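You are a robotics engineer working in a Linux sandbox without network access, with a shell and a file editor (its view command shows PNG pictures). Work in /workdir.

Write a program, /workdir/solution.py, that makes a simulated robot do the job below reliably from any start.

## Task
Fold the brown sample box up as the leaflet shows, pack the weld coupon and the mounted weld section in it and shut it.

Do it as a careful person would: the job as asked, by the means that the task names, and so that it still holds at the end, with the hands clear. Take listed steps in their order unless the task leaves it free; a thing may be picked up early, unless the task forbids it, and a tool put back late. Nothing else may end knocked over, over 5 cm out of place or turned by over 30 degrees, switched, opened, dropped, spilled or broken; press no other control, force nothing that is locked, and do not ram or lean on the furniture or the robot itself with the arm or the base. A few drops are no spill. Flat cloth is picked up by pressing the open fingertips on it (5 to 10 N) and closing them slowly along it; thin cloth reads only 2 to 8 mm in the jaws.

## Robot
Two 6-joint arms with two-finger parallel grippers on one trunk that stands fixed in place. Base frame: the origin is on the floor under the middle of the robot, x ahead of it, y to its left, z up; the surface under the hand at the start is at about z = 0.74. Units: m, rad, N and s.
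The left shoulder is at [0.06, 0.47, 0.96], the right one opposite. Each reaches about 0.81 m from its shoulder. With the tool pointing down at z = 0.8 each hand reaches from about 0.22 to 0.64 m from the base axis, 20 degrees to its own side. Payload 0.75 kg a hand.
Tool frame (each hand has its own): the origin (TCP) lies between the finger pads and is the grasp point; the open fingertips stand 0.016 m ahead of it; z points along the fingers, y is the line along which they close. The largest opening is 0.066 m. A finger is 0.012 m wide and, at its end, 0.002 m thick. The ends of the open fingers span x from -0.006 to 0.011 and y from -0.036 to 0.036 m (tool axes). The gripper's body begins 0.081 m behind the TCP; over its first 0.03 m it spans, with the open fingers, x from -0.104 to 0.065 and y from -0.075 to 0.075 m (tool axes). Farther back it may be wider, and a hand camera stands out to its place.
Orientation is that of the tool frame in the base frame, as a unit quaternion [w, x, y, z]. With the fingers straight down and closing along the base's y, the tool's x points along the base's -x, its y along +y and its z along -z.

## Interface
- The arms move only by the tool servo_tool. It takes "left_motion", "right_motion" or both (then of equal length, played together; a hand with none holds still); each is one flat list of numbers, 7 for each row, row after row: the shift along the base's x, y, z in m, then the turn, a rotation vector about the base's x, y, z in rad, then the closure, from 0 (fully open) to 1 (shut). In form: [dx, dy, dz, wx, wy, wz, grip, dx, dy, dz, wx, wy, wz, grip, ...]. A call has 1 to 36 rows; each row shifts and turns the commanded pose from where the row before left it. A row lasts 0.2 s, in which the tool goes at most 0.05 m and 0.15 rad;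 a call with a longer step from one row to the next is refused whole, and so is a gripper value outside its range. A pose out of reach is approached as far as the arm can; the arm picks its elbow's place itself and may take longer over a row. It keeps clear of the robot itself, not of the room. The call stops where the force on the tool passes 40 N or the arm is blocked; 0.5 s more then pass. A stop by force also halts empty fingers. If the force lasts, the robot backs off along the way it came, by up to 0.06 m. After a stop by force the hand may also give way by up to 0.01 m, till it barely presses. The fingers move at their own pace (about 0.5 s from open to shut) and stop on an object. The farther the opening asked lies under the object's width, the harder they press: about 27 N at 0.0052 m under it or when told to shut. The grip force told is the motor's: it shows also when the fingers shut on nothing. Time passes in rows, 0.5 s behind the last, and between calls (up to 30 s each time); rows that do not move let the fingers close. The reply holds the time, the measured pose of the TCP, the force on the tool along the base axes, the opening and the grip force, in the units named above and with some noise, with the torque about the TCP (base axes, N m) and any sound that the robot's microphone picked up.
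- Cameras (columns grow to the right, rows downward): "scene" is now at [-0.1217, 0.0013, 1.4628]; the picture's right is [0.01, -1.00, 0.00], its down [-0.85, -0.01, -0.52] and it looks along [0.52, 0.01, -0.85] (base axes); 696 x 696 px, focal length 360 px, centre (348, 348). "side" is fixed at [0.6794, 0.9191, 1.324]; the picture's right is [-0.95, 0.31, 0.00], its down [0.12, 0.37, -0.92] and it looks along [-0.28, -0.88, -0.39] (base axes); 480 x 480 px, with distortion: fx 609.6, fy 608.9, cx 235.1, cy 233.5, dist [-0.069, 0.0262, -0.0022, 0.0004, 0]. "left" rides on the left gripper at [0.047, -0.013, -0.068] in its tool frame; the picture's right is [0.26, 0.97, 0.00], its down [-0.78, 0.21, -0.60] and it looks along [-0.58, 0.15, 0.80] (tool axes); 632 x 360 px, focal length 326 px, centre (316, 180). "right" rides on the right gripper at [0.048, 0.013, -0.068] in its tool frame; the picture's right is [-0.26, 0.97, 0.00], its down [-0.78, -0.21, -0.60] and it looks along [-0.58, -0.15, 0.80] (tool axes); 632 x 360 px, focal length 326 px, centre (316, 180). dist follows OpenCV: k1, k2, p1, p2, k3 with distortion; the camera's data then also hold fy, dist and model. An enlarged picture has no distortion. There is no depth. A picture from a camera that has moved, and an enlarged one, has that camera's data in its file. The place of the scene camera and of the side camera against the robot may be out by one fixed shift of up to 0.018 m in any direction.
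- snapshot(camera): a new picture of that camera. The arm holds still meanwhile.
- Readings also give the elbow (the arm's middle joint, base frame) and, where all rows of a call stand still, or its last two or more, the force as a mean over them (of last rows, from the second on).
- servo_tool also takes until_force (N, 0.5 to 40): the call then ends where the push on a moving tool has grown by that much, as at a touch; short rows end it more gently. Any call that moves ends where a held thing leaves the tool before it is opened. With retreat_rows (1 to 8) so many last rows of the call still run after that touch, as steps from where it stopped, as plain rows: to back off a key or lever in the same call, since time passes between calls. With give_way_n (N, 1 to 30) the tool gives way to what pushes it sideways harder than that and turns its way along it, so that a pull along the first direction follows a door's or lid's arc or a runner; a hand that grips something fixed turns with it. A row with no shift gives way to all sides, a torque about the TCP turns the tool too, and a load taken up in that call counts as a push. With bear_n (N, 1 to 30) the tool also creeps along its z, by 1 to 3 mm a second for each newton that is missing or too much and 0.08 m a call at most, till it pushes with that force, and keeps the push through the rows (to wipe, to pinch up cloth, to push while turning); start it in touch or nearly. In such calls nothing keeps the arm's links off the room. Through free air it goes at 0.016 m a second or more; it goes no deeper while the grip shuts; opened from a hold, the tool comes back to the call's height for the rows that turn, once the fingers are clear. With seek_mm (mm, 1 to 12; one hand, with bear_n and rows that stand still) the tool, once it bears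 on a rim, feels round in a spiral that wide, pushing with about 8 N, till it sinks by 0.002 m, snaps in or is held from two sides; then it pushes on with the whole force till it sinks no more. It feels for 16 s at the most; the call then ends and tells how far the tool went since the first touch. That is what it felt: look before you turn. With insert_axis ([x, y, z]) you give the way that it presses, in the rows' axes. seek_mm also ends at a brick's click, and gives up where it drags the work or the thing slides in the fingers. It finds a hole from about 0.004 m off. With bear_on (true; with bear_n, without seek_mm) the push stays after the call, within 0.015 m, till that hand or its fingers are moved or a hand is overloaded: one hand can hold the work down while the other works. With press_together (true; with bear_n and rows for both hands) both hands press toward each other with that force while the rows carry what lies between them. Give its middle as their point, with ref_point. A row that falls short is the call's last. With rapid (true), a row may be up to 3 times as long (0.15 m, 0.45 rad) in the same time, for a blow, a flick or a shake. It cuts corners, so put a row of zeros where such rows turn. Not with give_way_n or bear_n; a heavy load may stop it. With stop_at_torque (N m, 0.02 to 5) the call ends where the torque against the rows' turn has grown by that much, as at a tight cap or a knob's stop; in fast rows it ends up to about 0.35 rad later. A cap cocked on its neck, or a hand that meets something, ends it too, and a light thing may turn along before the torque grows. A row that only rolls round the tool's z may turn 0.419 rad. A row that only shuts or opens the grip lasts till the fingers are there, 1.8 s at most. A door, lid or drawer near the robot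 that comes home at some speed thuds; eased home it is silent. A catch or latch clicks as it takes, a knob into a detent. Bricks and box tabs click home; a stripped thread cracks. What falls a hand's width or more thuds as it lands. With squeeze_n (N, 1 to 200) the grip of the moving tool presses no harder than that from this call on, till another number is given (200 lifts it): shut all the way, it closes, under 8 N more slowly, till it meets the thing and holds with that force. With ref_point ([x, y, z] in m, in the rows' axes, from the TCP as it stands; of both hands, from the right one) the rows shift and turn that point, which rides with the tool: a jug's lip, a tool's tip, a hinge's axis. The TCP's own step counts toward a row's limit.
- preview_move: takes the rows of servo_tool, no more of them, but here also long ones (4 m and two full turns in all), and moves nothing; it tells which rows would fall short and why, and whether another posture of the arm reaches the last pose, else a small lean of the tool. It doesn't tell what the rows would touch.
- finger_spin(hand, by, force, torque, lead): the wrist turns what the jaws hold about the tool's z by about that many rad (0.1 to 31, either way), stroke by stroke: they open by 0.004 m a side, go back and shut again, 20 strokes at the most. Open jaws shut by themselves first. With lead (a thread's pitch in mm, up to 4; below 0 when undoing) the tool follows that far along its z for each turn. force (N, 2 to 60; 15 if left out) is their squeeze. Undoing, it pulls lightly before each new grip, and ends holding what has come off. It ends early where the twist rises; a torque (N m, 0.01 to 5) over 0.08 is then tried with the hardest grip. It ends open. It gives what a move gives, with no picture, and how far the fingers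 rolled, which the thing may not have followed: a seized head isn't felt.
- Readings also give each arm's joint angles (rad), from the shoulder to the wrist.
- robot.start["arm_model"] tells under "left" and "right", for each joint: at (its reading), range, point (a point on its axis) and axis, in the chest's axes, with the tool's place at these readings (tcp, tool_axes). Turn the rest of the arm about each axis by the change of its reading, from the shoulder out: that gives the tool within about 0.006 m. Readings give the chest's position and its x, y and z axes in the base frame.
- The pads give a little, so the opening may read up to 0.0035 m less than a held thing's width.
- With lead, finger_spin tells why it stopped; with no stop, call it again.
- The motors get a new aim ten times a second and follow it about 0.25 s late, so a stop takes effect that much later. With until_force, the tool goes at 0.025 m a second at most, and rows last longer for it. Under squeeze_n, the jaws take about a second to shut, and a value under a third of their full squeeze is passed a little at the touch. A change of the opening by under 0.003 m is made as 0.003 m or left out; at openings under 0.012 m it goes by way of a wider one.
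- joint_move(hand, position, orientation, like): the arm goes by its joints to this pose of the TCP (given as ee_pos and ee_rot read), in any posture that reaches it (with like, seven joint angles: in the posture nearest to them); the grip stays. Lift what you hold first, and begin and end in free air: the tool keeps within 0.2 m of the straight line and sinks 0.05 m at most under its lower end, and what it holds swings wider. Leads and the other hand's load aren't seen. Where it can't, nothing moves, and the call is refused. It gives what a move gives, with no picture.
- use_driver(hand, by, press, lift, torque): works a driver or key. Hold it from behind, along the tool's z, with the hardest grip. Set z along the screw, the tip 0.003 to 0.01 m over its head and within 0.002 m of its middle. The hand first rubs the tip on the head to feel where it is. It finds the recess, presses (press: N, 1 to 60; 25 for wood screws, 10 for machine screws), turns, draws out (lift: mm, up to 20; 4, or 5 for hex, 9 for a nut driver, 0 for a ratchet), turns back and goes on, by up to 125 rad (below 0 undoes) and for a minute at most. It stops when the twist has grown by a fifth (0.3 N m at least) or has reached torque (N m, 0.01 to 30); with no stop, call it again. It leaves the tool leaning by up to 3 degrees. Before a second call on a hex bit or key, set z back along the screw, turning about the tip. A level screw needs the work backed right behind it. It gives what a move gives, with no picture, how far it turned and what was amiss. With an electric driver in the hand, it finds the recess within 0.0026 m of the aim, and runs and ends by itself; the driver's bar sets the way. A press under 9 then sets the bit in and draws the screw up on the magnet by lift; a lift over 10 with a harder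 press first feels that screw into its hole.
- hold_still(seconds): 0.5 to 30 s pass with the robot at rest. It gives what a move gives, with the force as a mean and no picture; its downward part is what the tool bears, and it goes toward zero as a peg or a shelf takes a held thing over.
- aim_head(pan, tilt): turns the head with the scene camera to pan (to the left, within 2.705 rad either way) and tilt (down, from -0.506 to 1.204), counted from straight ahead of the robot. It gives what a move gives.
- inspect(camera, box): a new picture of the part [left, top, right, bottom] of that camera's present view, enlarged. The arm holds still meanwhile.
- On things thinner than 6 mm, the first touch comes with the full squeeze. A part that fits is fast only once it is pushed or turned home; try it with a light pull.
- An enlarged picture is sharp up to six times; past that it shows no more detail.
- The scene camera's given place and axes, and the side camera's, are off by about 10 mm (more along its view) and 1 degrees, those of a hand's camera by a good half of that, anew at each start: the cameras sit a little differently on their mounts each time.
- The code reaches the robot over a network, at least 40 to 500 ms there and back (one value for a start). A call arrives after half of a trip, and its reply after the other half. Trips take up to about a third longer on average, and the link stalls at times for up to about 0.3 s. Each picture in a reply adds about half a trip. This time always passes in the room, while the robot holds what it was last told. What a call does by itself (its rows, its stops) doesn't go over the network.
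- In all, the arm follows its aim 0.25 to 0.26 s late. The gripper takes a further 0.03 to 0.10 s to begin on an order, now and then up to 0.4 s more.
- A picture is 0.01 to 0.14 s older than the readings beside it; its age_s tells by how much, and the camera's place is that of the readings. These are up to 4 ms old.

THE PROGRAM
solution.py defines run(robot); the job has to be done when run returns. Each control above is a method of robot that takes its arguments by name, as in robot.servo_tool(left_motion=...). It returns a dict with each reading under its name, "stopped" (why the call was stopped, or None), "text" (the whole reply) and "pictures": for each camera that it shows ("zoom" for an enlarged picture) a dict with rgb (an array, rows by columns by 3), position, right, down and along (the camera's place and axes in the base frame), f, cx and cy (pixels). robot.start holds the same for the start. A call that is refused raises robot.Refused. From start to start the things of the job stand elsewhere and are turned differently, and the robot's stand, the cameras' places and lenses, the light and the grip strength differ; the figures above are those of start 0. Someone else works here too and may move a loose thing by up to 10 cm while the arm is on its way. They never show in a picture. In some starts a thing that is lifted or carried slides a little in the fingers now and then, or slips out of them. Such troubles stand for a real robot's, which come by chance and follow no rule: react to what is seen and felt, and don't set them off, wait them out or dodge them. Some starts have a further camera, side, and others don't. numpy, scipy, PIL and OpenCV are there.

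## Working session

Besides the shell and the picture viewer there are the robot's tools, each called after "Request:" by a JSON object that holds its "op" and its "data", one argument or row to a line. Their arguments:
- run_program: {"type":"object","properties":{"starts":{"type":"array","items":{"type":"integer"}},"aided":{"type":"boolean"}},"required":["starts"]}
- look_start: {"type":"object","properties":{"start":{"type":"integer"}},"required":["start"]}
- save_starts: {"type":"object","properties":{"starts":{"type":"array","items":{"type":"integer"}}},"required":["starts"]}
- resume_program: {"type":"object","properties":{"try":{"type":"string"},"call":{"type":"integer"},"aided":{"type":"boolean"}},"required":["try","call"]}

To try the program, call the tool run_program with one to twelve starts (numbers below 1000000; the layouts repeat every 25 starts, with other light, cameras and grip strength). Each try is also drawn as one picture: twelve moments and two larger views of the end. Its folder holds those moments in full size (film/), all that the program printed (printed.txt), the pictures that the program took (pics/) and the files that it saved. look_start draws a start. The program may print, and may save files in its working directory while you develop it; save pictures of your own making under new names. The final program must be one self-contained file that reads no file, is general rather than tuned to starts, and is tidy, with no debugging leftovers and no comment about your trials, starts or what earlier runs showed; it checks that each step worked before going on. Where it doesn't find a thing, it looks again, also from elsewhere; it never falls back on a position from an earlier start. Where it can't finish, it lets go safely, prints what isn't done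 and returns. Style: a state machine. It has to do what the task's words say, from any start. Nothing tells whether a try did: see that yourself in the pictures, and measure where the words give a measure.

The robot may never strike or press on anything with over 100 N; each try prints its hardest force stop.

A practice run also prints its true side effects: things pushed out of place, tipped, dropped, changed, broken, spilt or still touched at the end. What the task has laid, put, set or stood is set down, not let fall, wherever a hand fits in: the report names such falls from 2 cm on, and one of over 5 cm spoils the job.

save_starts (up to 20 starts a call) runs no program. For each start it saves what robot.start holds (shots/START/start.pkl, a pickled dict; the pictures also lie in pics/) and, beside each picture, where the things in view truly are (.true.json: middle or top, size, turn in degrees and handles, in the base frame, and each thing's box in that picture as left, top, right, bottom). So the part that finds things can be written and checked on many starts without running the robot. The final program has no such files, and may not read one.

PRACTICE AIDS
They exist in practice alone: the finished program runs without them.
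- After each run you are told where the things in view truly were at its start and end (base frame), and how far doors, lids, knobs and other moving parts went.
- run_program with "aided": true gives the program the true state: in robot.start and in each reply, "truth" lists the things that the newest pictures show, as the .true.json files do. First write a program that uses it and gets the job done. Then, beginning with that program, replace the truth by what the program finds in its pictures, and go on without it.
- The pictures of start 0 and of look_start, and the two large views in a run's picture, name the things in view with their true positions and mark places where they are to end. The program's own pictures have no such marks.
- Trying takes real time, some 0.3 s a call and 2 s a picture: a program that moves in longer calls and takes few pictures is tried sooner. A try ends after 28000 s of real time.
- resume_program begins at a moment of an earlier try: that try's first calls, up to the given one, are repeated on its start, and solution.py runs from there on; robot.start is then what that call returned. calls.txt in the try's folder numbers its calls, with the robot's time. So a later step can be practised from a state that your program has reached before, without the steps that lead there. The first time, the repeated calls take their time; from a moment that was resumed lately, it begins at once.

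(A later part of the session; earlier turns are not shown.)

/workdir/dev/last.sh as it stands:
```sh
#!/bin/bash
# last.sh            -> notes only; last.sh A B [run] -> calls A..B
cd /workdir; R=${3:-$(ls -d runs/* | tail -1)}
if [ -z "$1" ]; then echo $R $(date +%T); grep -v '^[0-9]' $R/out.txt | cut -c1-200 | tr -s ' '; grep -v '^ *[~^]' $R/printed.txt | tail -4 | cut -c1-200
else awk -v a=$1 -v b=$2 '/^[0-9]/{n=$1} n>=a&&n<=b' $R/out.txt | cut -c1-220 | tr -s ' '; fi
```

```bash
cd /workdir; ./dev/last.sh; ./dev/last.sh 0 200 | grep -v "touch\|travel\|home" | cut -c1-260; cat dev/d_ops.py
```

```text
runs/037_start10 02:56:53
 look 2 fl=70.1 wt=80.4 fw=89.5 iw=98.6 Rs=88.7 Rw=98.0 lid=19.2 Lw=99.1 Ls=89 Lfe=89 Rfe=89 Rbe=82 Lbe=86 box=(415,120,166.0,0)
 do 2 RaiseBack 0.9 r dir-90 tilt50 q[30 30 134 122 41 -73] | l dir90 tilt15 q[-36 40 91 -20 44 -98] |
 look 27 lid=57.1 Ls=90.2 Rbe=91.1 Lbe=91.4 bw=13.1 box=(417,121,166.0,0)
 look 2 fl=70.1 wt=80.4 fw=89.5 iw=98.6 Rs=88.7 Rw=98.0 lid=19.2 Lw=99.1 Ls=89 Lfe=89 Rfe=89 Rbe=82 Lbe=86 box=(415,120,166.0,0)
 do 2 RaiseBack 0.9 r dir-90 tilt50 q[30 30 134 122 41 -73] | l dir90 tilt15 q[-36 40 91 -20 44 -98] |
5 settle l[4 -21 10] e[4 -1 -2] F[3 -1 1] 
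9 press l[1 -19 3] e[1 1 0] F[3 -1 30] 
10 perform r[-1 299 23] e[-1 1 3] F[2 2 3] 
11 settle r[0 298 20] e[0 0 0] F[2 2 2] 
12 perform r[0 268 21] e[0 0 1] F[2 3 3] 
13 perform r[0 223 103] e[0 0 1] F[0 2 -4] lid=42.9 bw=6.5 
14 perform r[-1 186 130] e[-1 1 0] F[-1 2 -3] lid=54.0 bw=11.9 
15 perform r[-1 148 137] e[-1 1 0] F[2 6 1] lid=71.6 
16 perform r[-1 140 78] e[-1 0 1] F[3 5 2] lid=73.7 bw=10.7 
17 perform r[0 128 39] e[0 -7 10] F[2 7 5] lid=99.9 bw=0.3 
18 perform r[0 125 42] e[0 -5 2] F[0 5 -2] Rbe=103.0 Lbe=102.8 bw=3.6 
19 perform r[1 120 46] e[1 0 -3] F[1 7 -4] Rbe=129.4 Lbe=129.4 bw=10.6 
20 perform r[1 110 54] e[1 0 -1] F[3 11 4] Rw=106.3 Lw=107.3 Rbe=141.7 Lbe=142.0 bw=23.8 
21 perform r[0 100 55] e[0 3 -2] F[4 20 9] Rw=108.3 lid=103.2 Lw=109.6 Rbe=153.8 Lbe=153.8 bw=31.4 box=(417,120,166.0,0) 
22 perform box=(417,121,166.0,0) 
23 let_go r[-1 209 108] e[0 0 3] F[-3 -5 -4] Rw=98.1 lid=57.5 Lw=99.2 Rbe=91.1 Lbe=91.5 bw=13.3 
24 let_go l[1 -21 24] e[1 1 1] F[-6 3 -3] 
25 leave r[-1 210 122] e[0 1 2] F[0 -1 -3] | l[2 -21 119] e[2 1 -1] F[-1 1 -4] 
 look 27 lid=57.1 Ls=90.2 Rbe=91.1 Lbe=91.4 bw=13.1 box=(417,121,166.0,0)


# ---------------------------------------------------------------- the moves that the jobs are made of

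VERTICAL = np.diag([0.0, 0.0, 1.0])
CREASE = 1.4


class Hands(Body):
    def __init__(self, robot):
        super().__init__(robot)
        self.room, self.obstacle = Room(), np.zeros((1, 3))

    def work_at(self, place, box):
        for arm in self.arms.values():
            arm.work = place
        self.obstacle = place.world(box.cloud())

    def clearance(self, hand, steps, grip):
        gap, points = np.inf, hand_points(grip)
        for q in steps:
            p, R = forward(hand, q)[:2]
            gap = min(gap, self.room.gap(points @ R.T + p), self.room.gap(forearm(hand, q)) - 0.04,
                      hand_gap(grip, (self.obstacle - p) @ R), (points @ R[2]).min() + p[2] - TABLE)
        return gap

    def travel(self, goals):
        """Takes the arms to these joint angles and grips, arching the shoulder as far as is needed to pass over things."""
        ways = {}
        for hand, (goal, grip) in goals.items():
            arm = self.arms[hand]
            start = inverse(hand, *arm.goal)
            routes = []
            for arch in (0, 0.15, 0.3, 0.45):
                up = np.array([0, -arch, 0, 0, 0, 0])
                route = [start + (goal - start) * share + up for share in (0.1, 0.9) if arch] + [goal]
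                routes.append((min(0.04, self.clearance(hand, joint_steps([start, *route])[1:-1:2], grip)) - 0.01 * arch, route))
                if routes[-1][0] > 0.03:
                    break
            ways[hand] = arm.joint_way(max(routes, key=lambda r: r[0])[1], grip)
        self.move(ways)

    def home(self, *hands):
        hands = hands or HANDS
        self.travel({hand: (HOME[hand], self.arms[hand].grip) for hand in hands})
        astray = [hand for hand in hands if np.linalg.norm(self.arms[hand].error) > 0.004]
        if astray:
            self.move({hand: self.arms[hand].joint_way([HOME[hand] - 0.06, HOME[hand]], self.arms[hand].grip) + [{}]
                       for hand in astray})
            for hand in astray:
                self.arms[hand].register()

    def hover(self, strokes):
        goals = {}
        for hand, k in strokes.items():
            arm = self.arms[hand]
            arm.point = k.point
            goals[hand] = inverse(hand, arm.work.world(k.tcps[0] + UP * HOVER) - arm.offset, arm.work.R @ k.R), k.grip
        self.travel(goals)

    def let_go(self, *hands, by=UP * 0.02):
        for hand in hands:
            self.arms[hand].anchor()
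            self.arms[hand].bias = np.zeros(6)
        self.move({hand: [dict(push=np.zeros(3), rows=2, heading=unit(by)), dict(to=self.arms[hand].aim + by, step=0.01)]
                   for hand in hands})

    def leave(self, *hands):
        aims = {hand: self.arms[hand].aim for hand in hands}
        self.move({hand: [dict(to=aim + UP * max(0, TABLE + HOVER + 0.02 - aim[2]))] for hand, aim in aims.items()})
        self.home(*hands)

    def touch(self, spots):
        """Lowers the fingertips till they rest on what lies at these places."""
        self.move({hand: [dict(to=at + UP * 0.03), dict(to=at + UP * 0.008, step=0.011)] for hand, at in spots.items()})
        self.settle(*spots, within=0.0015, tries=1)
        sinking = dict(spots)
        for depth in np.arange(-0.002, 0.018, 0.003):
            before = {hand: self.arms[hand].tip[2] for hand in sinking}
            self.move({hand: [dict(to=at - UP * depth, step=0.004, heading=-UP)] for hand, at in sinking.items()})
            sinking = {hand: at for hand, at in sinking.items()
                       if depth < 0 or self.arms[hand].error[2] < 0.002 or before[hand] - self.arms[hand].tip[2] > 0.001}
            if not sinking:
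                break
        for hand in spots:
            self.arms[hand].anchor(VERTICAL)

    def press(self, hand, at, force):
        self.touch({hand: at})
        self.move({hand: [dict(push=-force * UP, rows=3, heading=-UP)]})

    def meet_edge(self, hand, way, force):
        """Slides a fingertip lightly along the table till it pushes on an edge with this force."""
        arm, hold = self.arms[hand], self.arms[other(hand)].push
        start = arm.tip
        self.move({hand: [dict(push=-UP, heading=UP, rows=2)]})
        for share in (0.15, 0.3, 0.5, 0.75, 1, 1, 1, 1):
            gone = (arm.tip - start) @ way
            self.move({hand: [dict(to=start + way * (gone + 0.0015), heading=way, rows=2, push=force * share * way - UP)],
                       other(hand): [dict(push=hold - 0.5 * force * share * way, rows=2)]})
            if (arm.tip - start) @ way > 0.02:
                break
            if share == 1 and (arm.tip - start) @ way - gone < 0.0007:
                return
        raise Trouble("the fingertip found no edge")

    def sweep(self, hand, waypoint, angles, hold, back):
        """Carries a fingertip round a crease, holds it there so that the crease sets, and goes back."""
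        arm = self.arms[hand]
        for a, b in zip(angles, angles[1:]):
            self.move({hand: [waypoint(x, 1) for x in ((a + b) / 2, b)]})
            arm.correct(0.7)
        self.settle(hand)
        self.wait(hold)
        arm.bias = arm.bias * 0.5
        self.move({hand: [waypoint(x, 0.8 - k / 5) for k, x in enumerate(np.linspace(angles[-1], back, 6)[1:])]})


# ---------------------------------------------------------------- the jobs

PRESSING = any_roll(tool_directions((0, 15, 30, 42), 30))


def pressing(routes, boxes, touched=("floor", "lid", "back wall")):
    """Choices that bring the shut fingertips along one of these routes, each a list of places and a cost."""
    return Choices((Stroke(R, 0, 1.0, path + lift, cost + 1.5 * (1 + R[2, 2]))
                    for R in PRESSING for lift in [UP * overhang(R, 0, 1.0)] for path, cost in routes), boxes, touched)


def lifting_orientations(out):
    """Orientations in which one finger's inner face looks at an edge, leaning back from it a little."""
    for lean in (12, 20, 30):
        c, s = np.cos(rad(lean)), np.sin(rad(lean))
        face, down = UP * s - out * c, -UP * c - out * s
        for skew in (0, 14, -14, 28, -28):
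            for side in (-1, 1):
                yield frame(rot(face * rad(skew)) @ down, -side * face), side, ((lean - 14) / 18) ** 2 + (skew / 28) ** 2


def ramp_orientations(axis, inward, least):
    """Orientations in which one open finger's inner face is a ramp under an edge that runs along this axis."""
    for z in tool_directions((22, 28, 35, 42, 50)):
        face = unit(np.cross(z, axis))
        face = face * np.sign(face[2])
        lean = deg(np.arcsin(face[2]))
        if z @ inward > 0 and least <= lean <= 62:
            for side in (-1, 1):
                yield frame(z, -side * face), side, lean, max(0, (least + 20 - lean) / 16) ** 2 + 0.8 * (z @ axis) ** 2


class Drag(Job):
    """Slides the box over the table under the fingertips of both hands."""

    def __init__(self, box):
        front = [(np.array([spot(x, y)]), (y + 158) / 100) for x in (-40, 0, 40) for y in (-158, -106)]
        ys = (106,) if box.angles["lid"] > 5 else (106, 200)
        rear = [(np.array([spot(x, y)]), (ys[-1] - y) / 200) for x in (-40, 0, 40) for y in ys]
        super().__init__(pressing(front, [box], ("floor", "front wall", "wall top", "inner wall")), pressing(rear, [box]))

    def perform(self, hands, hand, worker, holder, goal):
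        strokes, start = {hand: worker, other(hand): holder}, hands.arms[hand].work
        hands.touch({h: k.path[0] for h, k in strokes.items()})
        hands.move({h: [dict(push=-10 * UP, rows=3)] for h in HANDS})
        spots = {h: hands.arms[h].tip for h in HANDS}
        steps = [start.toward(goal, share) for share in np.linspace(0, 1, 2 + int(start.apart(goal) / 0.03))]
        ways = {h: [] for h in HANDS}
        for a, b in zip(steps, steps[1:]):
            for h, at in spots.items():
                before, after = start.local(a.world(at)), start.local(b.world(at))
                ways[h].append(dict(to=after, R=start.R.T @ b.R @ strokes[h].R, rows=3, push=-10 * UP + 3 * unit(after - before)))
        hands.move(ways)
        for h in HANDS:
            hands.arms[h].correct(0.8, np.eye(3) - VERTICAL)
        hands.move({h: [dict(rows=3)] for h in HANDS})
        hands.let_go(*HANDS)


class Carry(Job):
    """Pinches a standing wall and slides the box by it."""

    def __init__(self, box, walls):
        strokes = []
        for name in walls:
            normal = box.frame(name)[0][:, 2]
            for along in (-0.04, 0, 0.04):
                at = box.point(name, PANELS[name].at(0.028, along, 0.0034 * (name == "front wall")))
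                for skew in (0, 15, -15, 30, -30):
                    z = rot(normal * rad(skew)) @ -(box.frame(name)[0] @ PANELS[name].out)
                    strokes += [Stroke(frame(z, side * normal), 0, 0.4, [at], (skew / 30) ** 2) for side in (-1, 1)]
        super().__init__(Choices(strokes, [box], (*walls, "wall top", "inner wall")))

    def perform(self, hands, hand, worker, holder, goal):
        arm, start = hands.arms[hand], hands.arms[hand].work
        hands.move({hand: [dict(to=worker.path[0], step=0.03)]})
        hands.settle(hand, within=0.002, tries=1)
        hands.move({hand: [dict(grip=1.0, rows=3)]})
        steps = [start.toward(goal, share) for share in np.linspace(0, 1, 2 + int(start.apart(goal) / 0.03))[1:]]
        hands.move({hand: [dict(to=start.local(b.world(worker.path[0])) + UP * 0.002, R=start.R.T @ b.R @ worker.R) for b in steps]})
        hands.settle(hand, within=0.003, tries=1)
        hands.move({hand: [dict(grip=0.4, rows=2)]})


class RaiseLid(Job):
    """Lifts the flap's edge by friction, so that the lid's crease sets a little folded and the box can rock on it."""

    TOP, FORCE = 58, 8.0

    def __init__(self, box):
        flap = PANELS["flap"]
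        self.out, self.radius = flap.out, flap.length + PANELS["lid"].length
        boxes = [box.folded({"lid": a}) for a in (0, self.TOP / 2, self.TOP)]
        edges = {along: np.array([b.point("flap", flap.at(flap.length, along)) for b in boxes]) for along in (-0.04, 0, 0.04)}
        workers = (Stroke(R, side, 0.0, edge + UP * (overhang(R, side, 0) - CARD / 2), cost + (along / 0.08) ** 2)
                   for R, side, cost in lifting_orientations(self.out) for along, edge in edges.items())
        routes = [(np.array([spot(x, 103)]), abs(x) / 80) for x in (-45, 0, 45)]
        super().__init__(Choices(workers, boxes, ("flap",)), pressing(routes, boxes[-1:]))

    def perform(self, hands, hand, worker, holder):
        arm, out = hands.arms[hand], self.out
        hands.press(other(hand), holder.path[0], 20)
        hands.touch({hand: worker.path[0] + out * 0.008})
        hands.meet_edge(hand, -out, self.FORCE)
        hinge = arm.tip - out * self.radius
        for stage in np.split(rad(np.linspace(0, self.TOP, 25)[1:]), 4):
            radii = np.outer(np.cos(stage), out) + np.outer(np.sin(stage), UP)
            hands.move({hand: [dict(to=hinge + r * self.radius, push=-self.FORCE * r) for r in radii]})
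            if (arm.tip - hinge) @ radii[-1] < self.radius - 0.012:
                raise Trouble("the lid's edge slipped off the fingertip")
        hands.wait(3)
        hands.move({hand: [dict(push=np.zeros(3), rows=3, heading=out)], other(hand): [dict(push=-20 * UP, rows=3)]})
        hands.let_go(hand, by=out * 0.05 + UP * 0.02)
        hands.let_go(other(hand))


class FoldOver(Job):
    """Rocks the box on its raised lid to get a finger under a flat panel, then folds that panel up and over."""

    def __init__(self, box, name, top, hold=8):
        self.name, self.top, self.hold = name, top, hold
        panel = self.panel = PANELS[name]
        self.on_lid, lid = panel.parent == "lid", box.angles["lid"]
        whole_front = name == "front wall"
        length = 0.0997 if whole_front else panel.length
        self.radius, self.down = length - 0.013, box.rocked(lid) if self.on_lid else box
        tilt = deg(np.arcsin(0.026 / abs(panel.at(length)[1] - PANELS["lid"].hinge[1])))
        rocked = box.rocked(np.clip(lid - tilt if self.on_lid else tilt + FLEX, 0, lid))
        angles = np.linspace(0, top, 5)[1:]
        boxes = [rocked, rocked] + [self.down.folded({name: a}) for a in angles]
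        workers = []
        for along in (-0.03, 0, 0.03):
            under = np.array([self.down.point(panel.parent, panel.at(d, along, -CARD / 2)) for d in (length + 0.012, self.radius)])
            arc = [self.place(a, along) for a in angles]
            for R, side, lean, cost in ramp_orientations(panel.axis, -panel.out, 18 if whole_front else 28):
                workers.append(Stroke(R, side, 0.0, [*(under + UP * overhang(R, side, 0)), *arc],
                                      cost + (along / 0.06) ** 2, lean=lean, along=along))
        touched = (name, "inner wall", *(n for n, p in PANELS.items() if p.parent == name))
        routes = []
        for a in (0.015, -0.03):
            for b in (-0.035, 0, 0.035):
                at = PANELS[panel.parent].corners.mean(0) + UP * CARD / 2 + panel.out * a + panel.axis * b
                first = at if self.on_lid else flat(0, 205)
< truncated lines 287-293 >
...lded({self.name: angle}).point(self.name, self.panel.at(self.radius, along, -0.0024))

    def perform(self, hands, hand, worker, holder):
        helper, out = other(hand), self.panel.out
        hands.move({helper: [dict(to=holder.path[0] + UP * 0.012), dict(to=holder.path[1], step=0.008)]})
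        hands.settle(helper, tries=1)
        hands.touch({hand: worker.path[0]})
        level = UP * (hands.arms[hand].tip[2] - worker.path[0][2])
        outside, under = worker.path[:2] + level
        hands.move({hand: [dict(to=outside + UP * 0.002, heading=UP), dict(to=under + UP * 0.002, step=0.008)]})
        hands.settle(hand, within=0.0015, tries=1)
        hands.move({hand: [dict(to=under, push=-6 * UP, rows=2)]})
        if not self.on_lid:
            hands.move({helper: [dict(to=holder.path[0], step=0.008), dict(to=holder.path[0] + UP * 0.035),
                                 dict(to=holder.path[2] + UP * 0.07)]})
        hands.press(helper, holder.path[2], 26)

        def waypoint(angle, load):
            normal = rad(max(angle, 85 - worker.lean))
            force = load * CREASE * self.panel.width / self.radius
            return dict(to=self.place(angle, worker.along) + level, push=force * (UP * np.cos(normal) - out * np.sin(normal)), rows=2)

        hands.sweep(hand, waypoint, np.linspace(0, self.top, 8), self.hold, self.top * 0.45)
        hands.let_go(hand, by=out * 0.02)
        hands.let_go(helper, by=holder.path[0] - holder.path[2] + UP * 0.01 if self.on_lid else UP * 0.02)


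class FoldEar(Job):
    """Pinches the ear of a standing side and turns it round its crease, into the box."""

    GRIP = 0.5

    def __init__(self, box, name, top):
        self.name, panel = name, PANELS[name]
        inward, along = -PANELS[panel.parent].out, -panel.out
        self.angles = np.linspace(box.angles[name], top, 9)
        boxes = [box] + [box.folded({panel.parent: 88, name: a}) for a in self.angles]
        middle = panel.at(0.039) + inward * 0.0005
        path = [b.point(name, middle) for b in boxes]
        frames = np.array([b.frame(name)[0] for b in boxes])
        workers = [Stroke(frames @ frame(inward + panel.out * np.tan(rad(skew)), side * UP), 0, [self.GRIP] + [1.0] * len(self.angles),
                          path, (skew / 20) ** 2) for skew in (0, 10, -10, 20, -20) for side in (-1, 1)]
        routes = [(np.array([inward * x + along * y + spot(0, 0)]), (x / 0.12) ** 2 + (y / 0.15) ** 2)
                  for x in (0, 0.045) for y in (-0.02, 0.02, 0.06)]
        super().__init__(Choices(workers, boxes, (name, panel.parent)), pressing(routes, boxes[-1:]))

    def perform(self, hands, hand, worker, holder):
        hands.press(other(hand), holder.path[0], 14)
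        hands.move({hand: [dict(to=worker.path[0], step=0.03)]})
        hands.settle(hand, within=0.002, tries=1)
        hands.move({hand: [dict(grip=1.0, rows=3)]})
        way = [dict(to=to, R=R) for to, R in zip(worker.path[1:], worker.turns[1:])]
        hands.move({hand: way})
        hands.wait(4)
        back = [w for w, angle in zip(way, self.angles) if angle > 0.5 * self.angles[-1]]
        hands.move({hand: back[::-1] + [dict(grip=self.GRIP, rows=2)]})
        hands.let_go(*HANDS)


class RollFront(Job):
    """Pushes the front wall upright, rolls the inner wall over the ears and pinches it home."""

    GRIP = 0.28

    def __init__(self, box):
        self.box, panel = box, PANELS["inner wall"]
        stages = [(90, roll) for roll in (0, 45, 90, 135, 180)]
        workers = []
        for along in (-0.02, 0, 0.02):
            start = box.point("inner wall", panel.at(panel.length, along)) - [0, 0.022, 0.02]
            path = [start] + [self.place(*stage, along) for stage in stages]
            for lean in (0,):
                for skew in (0, 14, -14, 28, -28):
                    z = turn(1, rad(skew)) @ turn(0, rad(lean)) @ -UP
                    workers += [Stroke(frame(z, np.array([0.0, side, 0.0])), side, self.GRIP, path,
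                                       (skew / 25) ** 2 + (along / 0.04) ** 2 + lean / 30, along=along) for side in (-1, 1)]
        routes = [(np.array([spot(x, y)]), (x / 80) ** 2 + ((y - 50) / 80) ** 2) for x in (-30, 0, 30) for y in (50, 100)]
        boxes = [box] + [self.shape(*stage) for stage in stages]
        super().__init__(Choices(workers, boxes, ("front wall", "wall top", "inner wall", "right front ear", "left front ear")),
                         pressing(routes, [self.shape(90, 90)]))

    def shape(self, front, roll):
        top = np.interp(roll, (0, 24, 106, 160, 180), (0, 12, 94, 94, 90))
        return self.box.folded({"front wall": front, "wall top": top, "inner wall": roll - top})

    def place(self, front, roll, along):
        radius = np.interp(roll, (0, 30, 90, 106, 135), (0.024, 0.016, 0.014, 0.014, 0.033))
        return self.shape(front, roll).point("inner wall", PANELS["inner wall"].at(radius, along, -CARD / 2))

    def perform(self, hands, hand, worker, holder):
        arm, helper = hands.arms[hand], other(hand)
        hands.press(helper, holder.path[0], 22)
        hands.move({hand: [dict(to=worker.path[0], step=0.025)]})
        hands.settle(hand, within=0.002, tries=1)

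        def waypoint(front, roll):
            tip, grip = self.place(front, roll, worker.along), self.GRIP
            if roll > 106:
                grip = max(grip, 1 - (tip[1] + 0.0829 + np.interp(roll, (106, 130), (0.012, 0))) / OPENING)
            push = self.shape(front, roll).frame("inner wall")[0][:, 2] * np.interp(roll, (0, 30, 106, 135), (3, 12, 14, 8))
            if roll > 106:
                push = push * UP
            return dict(to=tip + worker.R @ (arm.point - fingertip(worker.side, grip)), grip=grip, push=push, rows=2)

        for part in ([(70, 0), (80, 0), (90, 0)], [(90, 15), (90, 30), (90, 45)], [(90, 60), (90, 75), (90, 90)], [(90, 106)]):
            way = [waypoint(*stage) for stage in part]
            hands.move({hand: way, helper: [dict(push=-22 * UP - 0.4 * w["push"] * [0, 1, 0], rows=2) for w in way]})
            arm.correct(0.6, VERTICAL)
        hands.move({helper: [dict(push=-16 * UP, rows=2)]})
        hands.move({hand: [waypoint(90, roll) for roll in (115, 125, 135)]})
        arm.point, low = TIP, spot(worker.along * PANELS["inner wall"].axis[0] / MM, -78, 6)
        hands.move({hand: [dict(to=low + [0, 0.007, 0.008], grip=0.55, push=-14 * UP, rows=4),
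                           dict(to=low + [0, 0.007, 0], push=-22 * UP, rows=3)]})
        hands.move({hand: [dict(push=np.zeros(3), heading=UP, rows=2), dict(to=low, grip=1.0, rows=5)]})
        for _ in range(3):
            for lean in (13, -5):
                hands.move({hand: [dict(R=turn(0, rad(lean)) @ frame(worker.R[:, 2] * [1, 0, 1], worker.R[:, 1] * [0, 1, 0]), rows=4)]})
            if arm.width < 0.0105:
                break
        hands.move({hand: [dict(grip=0.7, rows=6), dict(grip=0.1, rows=3)]})
        hands.let_go(*HANDS)


def lid_point(box, back, lid, radius, along):
    """A point on the outside of the lid, or with a radius below 0 of the back wall, with the two folded by these angles."""
    name, out = ("lid", radius) if radius >= 0 else ("back wall", PANELS["back wall"].length + radius)
    return box.folded({"back wall": back, "lid": lid}).point(name, PANELS[name].at(out, along, -0.004))


FROM_BEHIND = [R for R in any_roll(tool_directions((42, 50, 57), 15)) if R[1, 2] < -0.6]


class RaiseBack(Job):
    """Stands the lid up, slides down behind it and lifts it by its foot, which folds the back wall up."""

    STAGES = ((3, 45, 0.135, 1), (7, 60, 0.135, 1), (8, 76, 0.13, 1), (8, 76, 0.07, 2), (8, 76, 0.022, 7),
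              (22, 70, 0.02, 7), (38, 62, 0.018, 6), (54, 54, 0.014, 5), (70, 45, 0.01, 5))

    def __init__(self, box):
        panel, now = PANELS["lid"], (box.angles["back wall"], box.angles["lid"])
        self.stages = [stage for stage in self.STAGES if sum(stage[:2]) > sum(now) + 8]
        boxes = [box, box] + [box.folded({"back wall": back, "lid": lid}) for back, lid, *_ in self.stages]
        workers = []
        for along in (-0.035, 0, 0.035):
            under = lid_point(box, *now, panel.length - 0.008, along) - UP * 0.025
            path = [under + [0, 0.03, 0], under] + [lid_point(box, *stage[:3], along) for stage in self.stages]
            path.append(path[-1] + [0, 0.11, 0.05])
            workers += [Stroke(R, 0, 1.0, path, (along / 0.07) ** 2 + 8 * (0.84 + R[1, 2])) for R in FROM_BEHIND]
        routes = [(np.array([spot(x, y)] * 3), (x / 80) ** 2 + (y / 60) ** 2) for x in (-30, 0, 30) for y in (-20, 0)]
        super().__init__(Choices(workers, boxes + [boxes[-1].folded({"back wall": 35, "lid": 35})], ("lid", "flap", "back wall"), True),
                         pressing(routes, [box, boxes[-1], box], ("floor",)), ((slice(0, -2), [0]),))

    def perform(self, hands, hand, worker, holder):
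        hands.press(other(hand), holder.path[0], 24)
        hands.move({hand: [dict(to=worker.path[0], step=0.03)]})
        hands.settle(hand, within=0.003, tries=1)
        hands.move({hand: [dict(to=worker.path[1], step=0.015)]})
        for to, (back, lid, _, force) in zip(worker.path[2:], self.stages):
            hands.move({hand: [dict(to=to, step=0.012, rows=3, push=force * turn(0, rad(back + lid)) @ UP)]})
        hands.wait(4)
        hands.let_go(hand, by=worker.path[-1] - worker.path[-2])
        hands.let_go(other(hand))


class Shut(Job):
    """One hand pushes the back wall up and strokes the lid down; the other keeps the box from sliding, then tucks the flap in."""

    STAGES = ((60, 36, -0.012, 3), (78, 36, -0.012, 5), (90, 36, -0.01, 6), (90, 42, 0.012, 4), (90, 52, 0.04, 3),
              (90, 62, 0.075, 2.5), (90, 69, 0.105, 2), (90, 80, 0.115, 4), (90, 90, 0.12, 15))

    def __init__(self, box):
        flap, now = PANELS["flap"], (box.angles["back wall"], box.angles["lid"])
        boxes = [box] + [box.folded({"back wall": back, "lid": lid, "flap": 90 if lid > 70 else box.angles["flap"]})
                         for back, lid, *_ in self.STAGES]
        workers, tuckers = [], []
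        for along in (-0.03, 0, 0.03):
            path = [lid_point(box, *stage[:3], along) for stage in self.STAGES]
            path = [lid_point(box, *now, 0.02, along) + [0, 0.06, 0]] + path
            workers += [Stroke(R, 0, 1.0, path, (along / 0.05) ** 2 + 4 * (0.84 + R[1, 2])) for R in FROM_BEHIND]
            pushed = boxes[-3].folded({"flap": 106}).point("flap", flap.at(0.028, along, -0.0035))
            stop, away = spot(along / MM, -87, 38), pushed - [0, 0.04, 0]
            path = [stop - [0, 0.012, 0], stop, away, pushed, pushed - [0, 0.006, 0.013], away]
            tuckers += [Stroke(R, 0, 1.0, path, (along / 0.05) ** 2 + 4 * (0.8 - R[1, 2]) ** 2)
                        for R in any_roll(tool_directions((45, 55), 15)) if R[1, 2] > 0.6]
        super().__init__(Choices(workers, boxes, ("lid", "flap", "back wall"), True),
                         Choices(tuckers, [box, *(boxes[k] for k in (-3, -3, -3, -2, -1))], ("flap", "lid", "front wall", "wall top")),
                         (([7, 8, 9], slice(0, 6)),))

    def perform(self, hands, hand, worker, holder):
        helper = other(hand)
        way = [dict(to=to, step=0.01, rows=3, push=force * turn(0, rad(back + lid * (radius >= 0))) @ UP)
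               for to, (back, lid, radius, force) in zip(worker.path[1:], self.STAGES)]
        hands.move({hand: [dict(to=worker.path[0], step=0.03)], helper: [dict(to=holder.path[0], step=0.03)]})
        hands.settle(*HANDS, within=0.002, tries=1)
        for w in way[:-2]:
            hands.move({hand: [w], helper: [dict(to=holder.path[1], push=np.array([0, max(0, -w["push"][1] - 1), 0]), rows=3)]})
        hands.move({helper: [dict(to=holder.path[0], push=np.zeros(3), rows=2), dict(to=holder.path[2], step=0.015)]})
        hands.settle(*HANDS, within=0.002, tries=1)
        hands.move({helper: [dict(to=holder.path[3], step=0.008, push=np.array([0, 3.0, 0]))]})
        hands.move({hand: [dict(way[-2], rows=5)], helper: [dict(to=holder.path[4], rows=5)]})
        hands.let_go(helper, by=np.array([0, -0.03, 0.005]))
        hands.move({hand: [dict(way[-1], rows=5)]})
        hands.wait(5)
        hands.let_go(hand)
        hands.wait(5)


class Transfer:
    """Picks an item up and sets it down at one of these places, each with a cost. All places are in the box's frame."""

    def __init__(self, box, item, source, targets, base):
        self.name, self.item, self.base = item.name, item, base
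        self.grip = 1 - (item.size[1] + 0.012) / OPENING
        self.targets = [place for place, _ in targets]
        grasps = [(turn(2, rad(yaw)) @ turn(1, rad(tilt)) @ frame(-UP, np.array([0.0, 1.0, 0.0])), (tilt / 30) ** 2)
                  for yaw in range(0, 360, 30 if item.round else 180) for tilt in (0, 15, -15, 30, -30, 42, -42)]
        self.picks = Choices((Stroke(source.R @ R, 0, 0.0, [source.p + UP * (item.base + 0.002 + overhang(R, 0, 0))], cost)
                              for R, cost in grasps), [box], ())
        self.puts = Choices((Stroke(place.R @ R, 0, self.grip, [place.p + UP * (base + 0.002 + overhang(R, 0, 0))], cost)
                             for R, _ in grasps for place, cost in targets), [box], ("floor",))

    def plan(self, room, place, limit=WORST):
        best = Plan()
        for hand in HANDS:
            total = self.picks.costs(hand, [place], room)[0][:, None] + self.puts.costs(hand, [place], room)[0].reshape(-1, len(self.targets))
            while total.min() < limit:
                i, k = np.unravel_index(total.argmin(), total.shape)
                j = i * len(self.targets) + k
                if not self.picks.checked[i]:
                    total[i] += self.picks.check_box(i)
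                elif not self.puts.checked[j]:
                    total[i, k] += self.puts.check_box(j)
                else:
                    limit = total[i, k]
                    best = Plan(limit, hand, self.picks.strokes[i])
                    best.worker.put, best.worker.target = self.puts.strokes[j], self.targets[k]
        return best

    def perform(self, hands, hand, worker, holder):
        arm = hands.arms[hand]
        hands.move({hand: [dict(to=worker.path[0] + UP * 0.03), dict(to=worker.path[0] + UP * 0.004, step=0.012)]})
        hands.settle(hand, within=0.002, tries=2)
        hands.move({hand: [dict(to=worker.path[0], step=0.004)]})
        hands.move({hand: [dict(grip=1.0, rows=5)]})
        hands.move({hand: [dict(to=worker.path[0] + UP * HOVER, step=0.02)]}, holding=True)
        hands.travel({hand: (inverse(hand, arm.work.world(worker.put.tcps[0] + UP * HOVER), arm.work.R @ worker.put.R), 1.0)})
        hands.settle(hand, within=0.002, tries=1)
        hands.touch({hand: worker.put.path[0]})
        hands.move({hand: [dict(grip=self.grip, rows=3)]})
        hands.let_go(hand)
```

View /workdir/runs/037_start10/film.png

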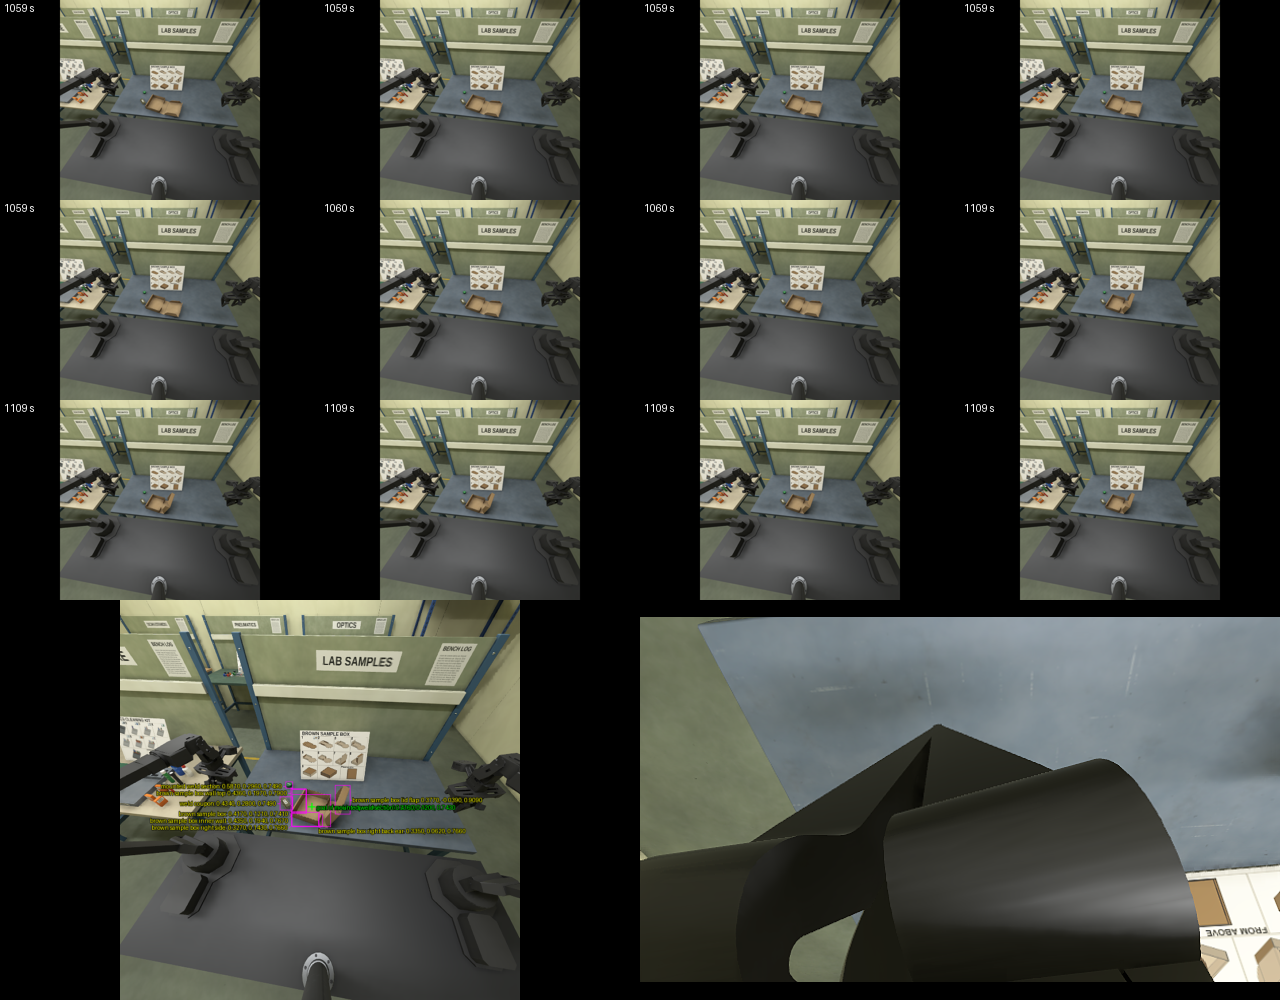

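```bash
cd /workdir; cat dev/a_geo.py
```

```text
import re
from itertools import product

import cv2
import numpy as np
from scipy.spatial import ConvexHull
from scipy.spatial.transform import Rotation

MM = 1e-3
TABLE = 0.74
UP = np.array([0.0, 0.0, 1.0])
HANDS = ("left", "right")
rad, deg = np.radians, np.degrees


# ---------------------------------------------------------------- geometry

def unit(v):
    v = np.asarray(v, float)
    return v / np.linalg.norm(v, axis=-1, keepdims=True)


def rot(v):
    return Rotation.from_rotvec(np.array(v, float)).as_matrix()


def rotvec(R):
    return Rotation.from_matrix(np.array(R)).as_rotvec()


def turn(axis, angle):
    """Rotation matrices about the x (0), y (1) or z (2) axis, for one angle or many."""
    c, s = np.cos(angle), np.sin(angle)
    i, j = (axis + 1) % 3, (axis + 2) % 3
    R = np.zeros(np.shape(angle) + (3, 3))
    R[..., axis, axis] = 1
    R[..., i, i], R[..., j, j], R[..., j, i], R[..., i, j] = c, c, s, -s
    return R


def frame(z, y):
    """Tool orientation with the fingers along z, closing as nearly as may be along y."""
    z = unit(z)
    y = unit(y - z * np.sum(y * z, -1, keepdims=True))
    return np.stack([np.cross(y, z), y, z], -1)


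def wrap(angle):
    return (angle + np.pi) % (2 * np.pi) - np.pi


def other(hand):
    return HANDS[hand == "left"]


def outline_points(corners, step):
    corners = np.asarray(corners, float)
    return np.vstack([np.linspace(a, b, max(1, int(np.ceil(np.linalg.norm(b - a) / step))), endpoint=False)
                      for a, b in zip(corners, np.roll(corners, -1, 0))])


class Solid:
    """A convex body: tells how far points lie outside it, and has points of its own."""

    def __init__(self, corners, step=0.015):
        corners = np.asarray(corners, float)
        hull = ConvexHull(corners)
        self.planes = np.unique(hull.equations.round(5), axis=0)
        edges = {tuple(sorted((t[i], t[i - 1]))) for t in hull.simplices for i in range(3)}
        self.points = np.unique(np.vstack([outline_points(corners[list(e)], step) for e in edges]).round(5), axis=0)
        self.corners = corners

    @classmethod
    def block(cls, xs, ys, zs, step=0.015):
        return cls([(x * MM, y * MM, z * MM) for x in xs for y in ys for z in zs], step)

    def distance(self, points):
        return (points @ self.planes[:, :3].T + self.planes[:, 3]).max(-1)

    def facing(self, point):
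        """Directions in which it may be parted from something about this point, and how far it reaches in each."""
        normals = self.planes[self.planes[:, :3] @ point + self.planes[:, 3] > -0.25, :3]
        normals = normals[normals[:, 2] > -0.5]
        between = [a * k + b * (1 - k) for i, a in enumerate(normals) for b in normals[:i] if a @ b > -0.5 for k in (0.25, 0.5, 0.75)]
        directions = unit([*normals, *between])
        return directions, (self.corners @ directions.T).max(0)


# ---------------------------------------------------------------- the arms' shape

SHOULDER = {"left": np.array([0.06, 0.47, 0.96]), "right": np.array([0.06, -0.47, 0.96])}
UPPER_ARM, FOREARM, HAND_LENGTH, ELBOW_SET = np.hypot(0.06, 0.3), 0.3, 0.1997, np.arctan2(0.06, 0.3)
OPENING, TIP = 0.066, np.array([0.0025, 0.0, 0.016])
PLATFORM = Solid.block((-200, 185), (-620, 620), (770, 835), 1)
PALM = [Solid.block((-37, 37), (-75, 75), (-108, -81)), Solid.block((-32, 32), (-28, 28), (-215, -108), 0.025),
        Solid.block((-104, -37), (-25, 25), (-155, -95), 0.025), Solid.block((37, 66), (-28, 28), (-100, -66), 0.025)]
PALM_POINTS = np.vstack([part.points for part in PALM])
PALM_CORNERS = np.vstack([part.corners for part in PALM])
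FINGER = {side: Solid([((2.5 + k * half) * MM, side * y * MM, z * MM) for k in (-1, 1)
                       for z, half, ys in ((16, 5, (0, 2)), (-37, 22, (4, 24)), (-59, 29, (6, 26)), (-81, 29, (6, 26)))
                       for y in ys], 0.006) for side in (-1, 1)}


def fingertip(side, grip):
    """The inner edge of one fingertip (side -1 or 1), or the middle between both (0), in the tool's frame."""
    return TIP + [0, side * OPENING / 2 * (1 - grip), 0]


def finger_points(side, grip):
    return FINGER[side].points + fingertip(side, grip) - TIP


def hand_points(grip):
    return np.vstack([PALM_POINTS, finger_points(-1, grip), finger_points(1, grip)])


def hand_corners(grip):
    return np.vstack([PALM_CORNERS, *(FINGER[side].corners + fingertip(side, grip) - TIP for side in (-1, 1))])


def finger_gap(side, grip, points):
    return FINGER[side].distance(points - fingertip(side, grip) + TIP).min(initial=1)


def palm_gap(points):
    return min(part.distance(points).min(initial=1) for part in PALM)


def hand_gap(grip, points):
    """How near these points, given in the tool's frame, come to the hand."""
    return min(palm_gap(points), finger_gap(-1, grip, points), finger_gap(1, grip, points))


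def forward(hand, q):
    """TCP, orientation, and the six joints' axes and places."""
    waist = turn(2, q[0])
    elbow = SHOULDER[hand] + waist @ turn(1, q[1] + ELBOW_SET)[:, 2] * UPPER_ARM
    fore = waist @ turn(1, q[1] + q[2])
    wrist = elbow + fore[:, 2] * FOREARM
    rolled = fore @ turn(2, q[3])
    R = rolled @ turn(1, q[4]) @ turn(2, q[5])
    axes = np.array([UP, waist[:, 1], waist[:, 1], fore[:, 2], rolled[:, 1], R[:, 2]])
    places = np.array([SHOULDER[hand], SHOULDER[hand], elbow, wrist, wrist, wrist])
    return wrist + R[:, 2] * HAND_LENGTH, R, axes, places


def inverse(hand, p, R):
    """Joint angles for one TCP pose or many; an arm that falls short comes out stretched."""
    w = p - R[..., 2] * HAND_LENGTH - SHOULDER[hand]
    c = np.clip((np.sum(w * w, -1) - UPPER_ARM ** 2 - FOREARM ** 2) / (2 * UPPER_ARM * FOREARM), -1, 1)
    bend = np.arccos(c)
    waist = np.arctan2(w[..., 1], w[..., 0])
    lean = (np.arctan2(np.hypot(w[..., 0], w[..., 1]), w[..., 2])
            - np.arctan2(FOREARM * np.sin(bend), UPPER_ARM + FOREARM * c))
    M = np.swapaxes(turn(2, waist) @ turn(1, lean + bend), -1, -2) @ R
    return np.stack([waist, lean - ELBOW_SET, bend + ELBOW_SET, np.arctan2(M[..., 1, 2], M[..., 0, 2]),
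                     np.arccos(np.clip(M[..., 2, 2], -1, 1)), np.arctan2(M[..., 2, 1], -M[..., 2, 0])], -1)


def jacobian(hand, q, point):
    _, _, axes, places = forward(hand, q)
    return np.vstack([np.cross(axes, point - places).T, axes.T])


def strain(q):
    """Cost of a posture: grows toward a stretched elbow, a straight wrist and the joints' ends."""
    bend, roll, pitch, spin = deg(q[..., 2] - ELBOW_SET), abs(deg(q[..., 3])), deg(q[..., 4]), abs(deg(q[..., 5]))
    cost = 0
    for value, easy, limit in ((deg(q[..., 1]), 58, 66), (bend, 40, 14), (pitch, 26, 8), (pitch, 105, 122),
                               (roll, 120, 166), (spin, 135, 168)):
        x = np.maximum(0, (value - easy) / (limit - easy))
        cost = cost + np.where(x > 1, np.inf, 2 * x ** 2)
    return cost


# ---------------------------------------------------------------- the box's shape

CARD, FLEX = 0.0028, 7.0


class Panel:
    """One panel of the flat blank, in mm about the floor's middle, with y toward the lid."""

    def __init__(self, parent, out, hinge, corners):
        self.parent, self.out = parent, np.array([*out, 0.0])
        self.axis = np.cross(self.out, UP)
        self.corners = np.array([(x, y, 0.0) for x, y in corners]) * MM
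        self.hinge = self.out * hinge * MM
        self.hinge = self.hinge + self.axis * np.mean(self.corners @ self.axis)
        self.length = np.max((self.corners - self.hinge) @ self.out)
        self.width = np.ptp(self.corners @ self.axis)
        self.solid = Solid(np.vstack([self.corners + UP * CARD / 2, self.corners - UP * CARD / 2]), 1)
        middle = self.corners.mean(0)
        self.points = np.vstack([outline_points(middle + (self.corners - middle) * k, step)
                                 for k, step in ((1, 0.007), (0.65, 0.014), (0.3, 0.014))])

    def at(self, out, along=0.0, up=0.0):
        return self.hinge + self.out * out + self.axis * along + UP * up


def make_panels():
    def mirrored(half):
        return half + [(-x, y) for x, y in reversed(half)]

    panels = {
        "floor": Panel(None, (0, 1), 0, mirrored([(91.5, -81.5), (91.5, 81.5)])),
        "front wall": Panel("floor", (0, -1), 81.5, mirrored([(93, -129.6), (93, -81.5)])),
        "wall top": Panel("front wall", (0, -1), 129.6, mirrored([(89, -136.3), (89, -129.6)])),
        "inner wall": Panel("wall top", (0, -1), 136.3, mirrored(
            [(33.5, -181.2), (33.5, -184.4), (69, -184.4), (69, -181.2), (86.4, -181.2), (89, -136.3)])),
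        "back wall": Panel("floor", (0, 1), 81.5, mirrored([(91.5, 81.5), (91.5, 129.7)])),
        "lid": Panel("back wall", (0, 1), 129.7, mirrored([(87.5, 129.7), (87.5, 282.6)])),
        "flap": Panel("lid", (0, 1), 282.6, mirrored([(81.9, 282.6), (70.5, 322.5)]))}
    for name, s in (("right", 1), ("left", -1)):
        def add(part, parent, out, hinge, corners):
            panels[f"{name} {part}"] = Panel(parent, out, hinge, [(s * x, y) for x, y in corners][::s])

        add("side", "floor", (s, 0), 91.5, [(91.5, -78.5), (139.8, -78.5), (139.8, 78.5), (91.5, 78.5)])
        add("front ear", f"{name} side", (0, -1), 78.3,
            [(95, -137.3), (128.2, -137.3), (137.8, -117.5), (137.8, -78.3), (95, -78.3)])
        add("back ear", f"{name} side", (0, 1), 78.3,
            [(95, 78.3), (137.8, 78.3), (137.8, 113.6), (127.7, 133.4), (95, 133.4)])
        add("wing", "lid", (s, 0), 87, [(87, 135.7), (94.7, 137.4), (103.5, 142.7), (111.2, 152.3), (118.8, 164.6),
                                        (126.9, 179.5), (126.9, 260.5), (87, 275.5)])
    return panels


PANELS = make_panels()


class Box:
    """The box's shape with each crease folded by so many degrees, in a frame that stands under the floor's middle."""

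    def __init__(self, angles=None, load=(), R=np.eye(3), p=UP * (TABLE + CARD / 2)):
        self.angles = {**{name: 0.0 for name in PANELS if name != "floor"}, **(angles or {})}
        self.load, self.frames = load, {"floor": (R, p)}

    def folded(self, angles):
        return Box({**self.angles, **angles}, self.load, *self.frames["floor"])

    def rocked(self, angle):
        """The box as it is with the raised lid pressed down by this angle: the crease gives, then the tray rises."""
        give = min(angle, FLEX)
        back, pivot = turn(0, -rad(angle - give)), self.point("lid", PANELS["lid"].hinge)
        R, p = self.frames["floor"]
        return Box({**self.angles, "lid": self.angles["lid"] - give}, self.load, back @ R, pivot + back @ (p - pivot))

    def frame(self, name):
        if name not in self.frames:
            panel = PANELS[name]
            R, p = self.frame(panel.parent)
            fold = rot(panel.axis * rad(self.angles[name]))
            self.frames[name] = R @ fold, p + R @ (panel.hinge - fold @ panel.hinge)
        return self.frames[name]

    def point(self, name, flat_point):
        R, p = self.frame(name)
        return flat_point @ R.T + p

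    def cloud(self, names=PANELS):
        return np.vstack([*(self.point(name, PANELS[name].points) for name in names), *self.load])


def spot(x, y, z=2.8):
    """A place in the box's frame, in mm and with z counted from the table."""
    return np.array([x, y, z]) * MM + UP * TABLE


def flat(x, y, z=1.4):
    """A place on the blank, in mm and with z counted from the middle of the card."""
    return np.array([x, y, z]) * MM


class Place:
    """Where something stands on the table."""

    def __init__(self, x=0.0, y=0.0, yaw=0.0):
        self.p, self.yaw, self.R = np.array([x, y, 0.0]), yaw, turn(2, yaw)

    def world(self, points):
        return points @ self.R.T + self.p

    def local(self, points):
        return (points - self.p) @ self.R

    def of(self, place):
        """The other place as seen from this one."""
        return Place(*self.local(place.p)[:2], place.yaw - self.yaw)

    def toward(self, goal, share):
        return Place(*(self.p + (goal.p - self.p) * share)[:2], self.yaw + wrap(goal.yaw - self.yaw) * share)

    def apart(self, goal):
        return np.linalg.norm(goal.p - self.p) + 0.15 * abs(wrap(goal.yaw - self.yaw))


class Item:
    """A thing to pack, lying on the table or on the box's floor."""

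    def __init__(self, name, place, size, round_, base=TABLE):
        self.name, self.place, self.size, self.round, self.base = name, place, np.array(size), round_, base
        angles = rad(np.arange(0, 360, 45))
        rim = np.c_[np.cos(angles), np.sin(angles)] if round_ else np.array([(1, 1), (1, -1), (-1, -1), (-1, 1)])
        self.solid = Solid([place.world(np.array([*(xy * self.size[:2] / 2), base + z])) for xy in rim for z in (0, self.size[2])], 0.008)
```

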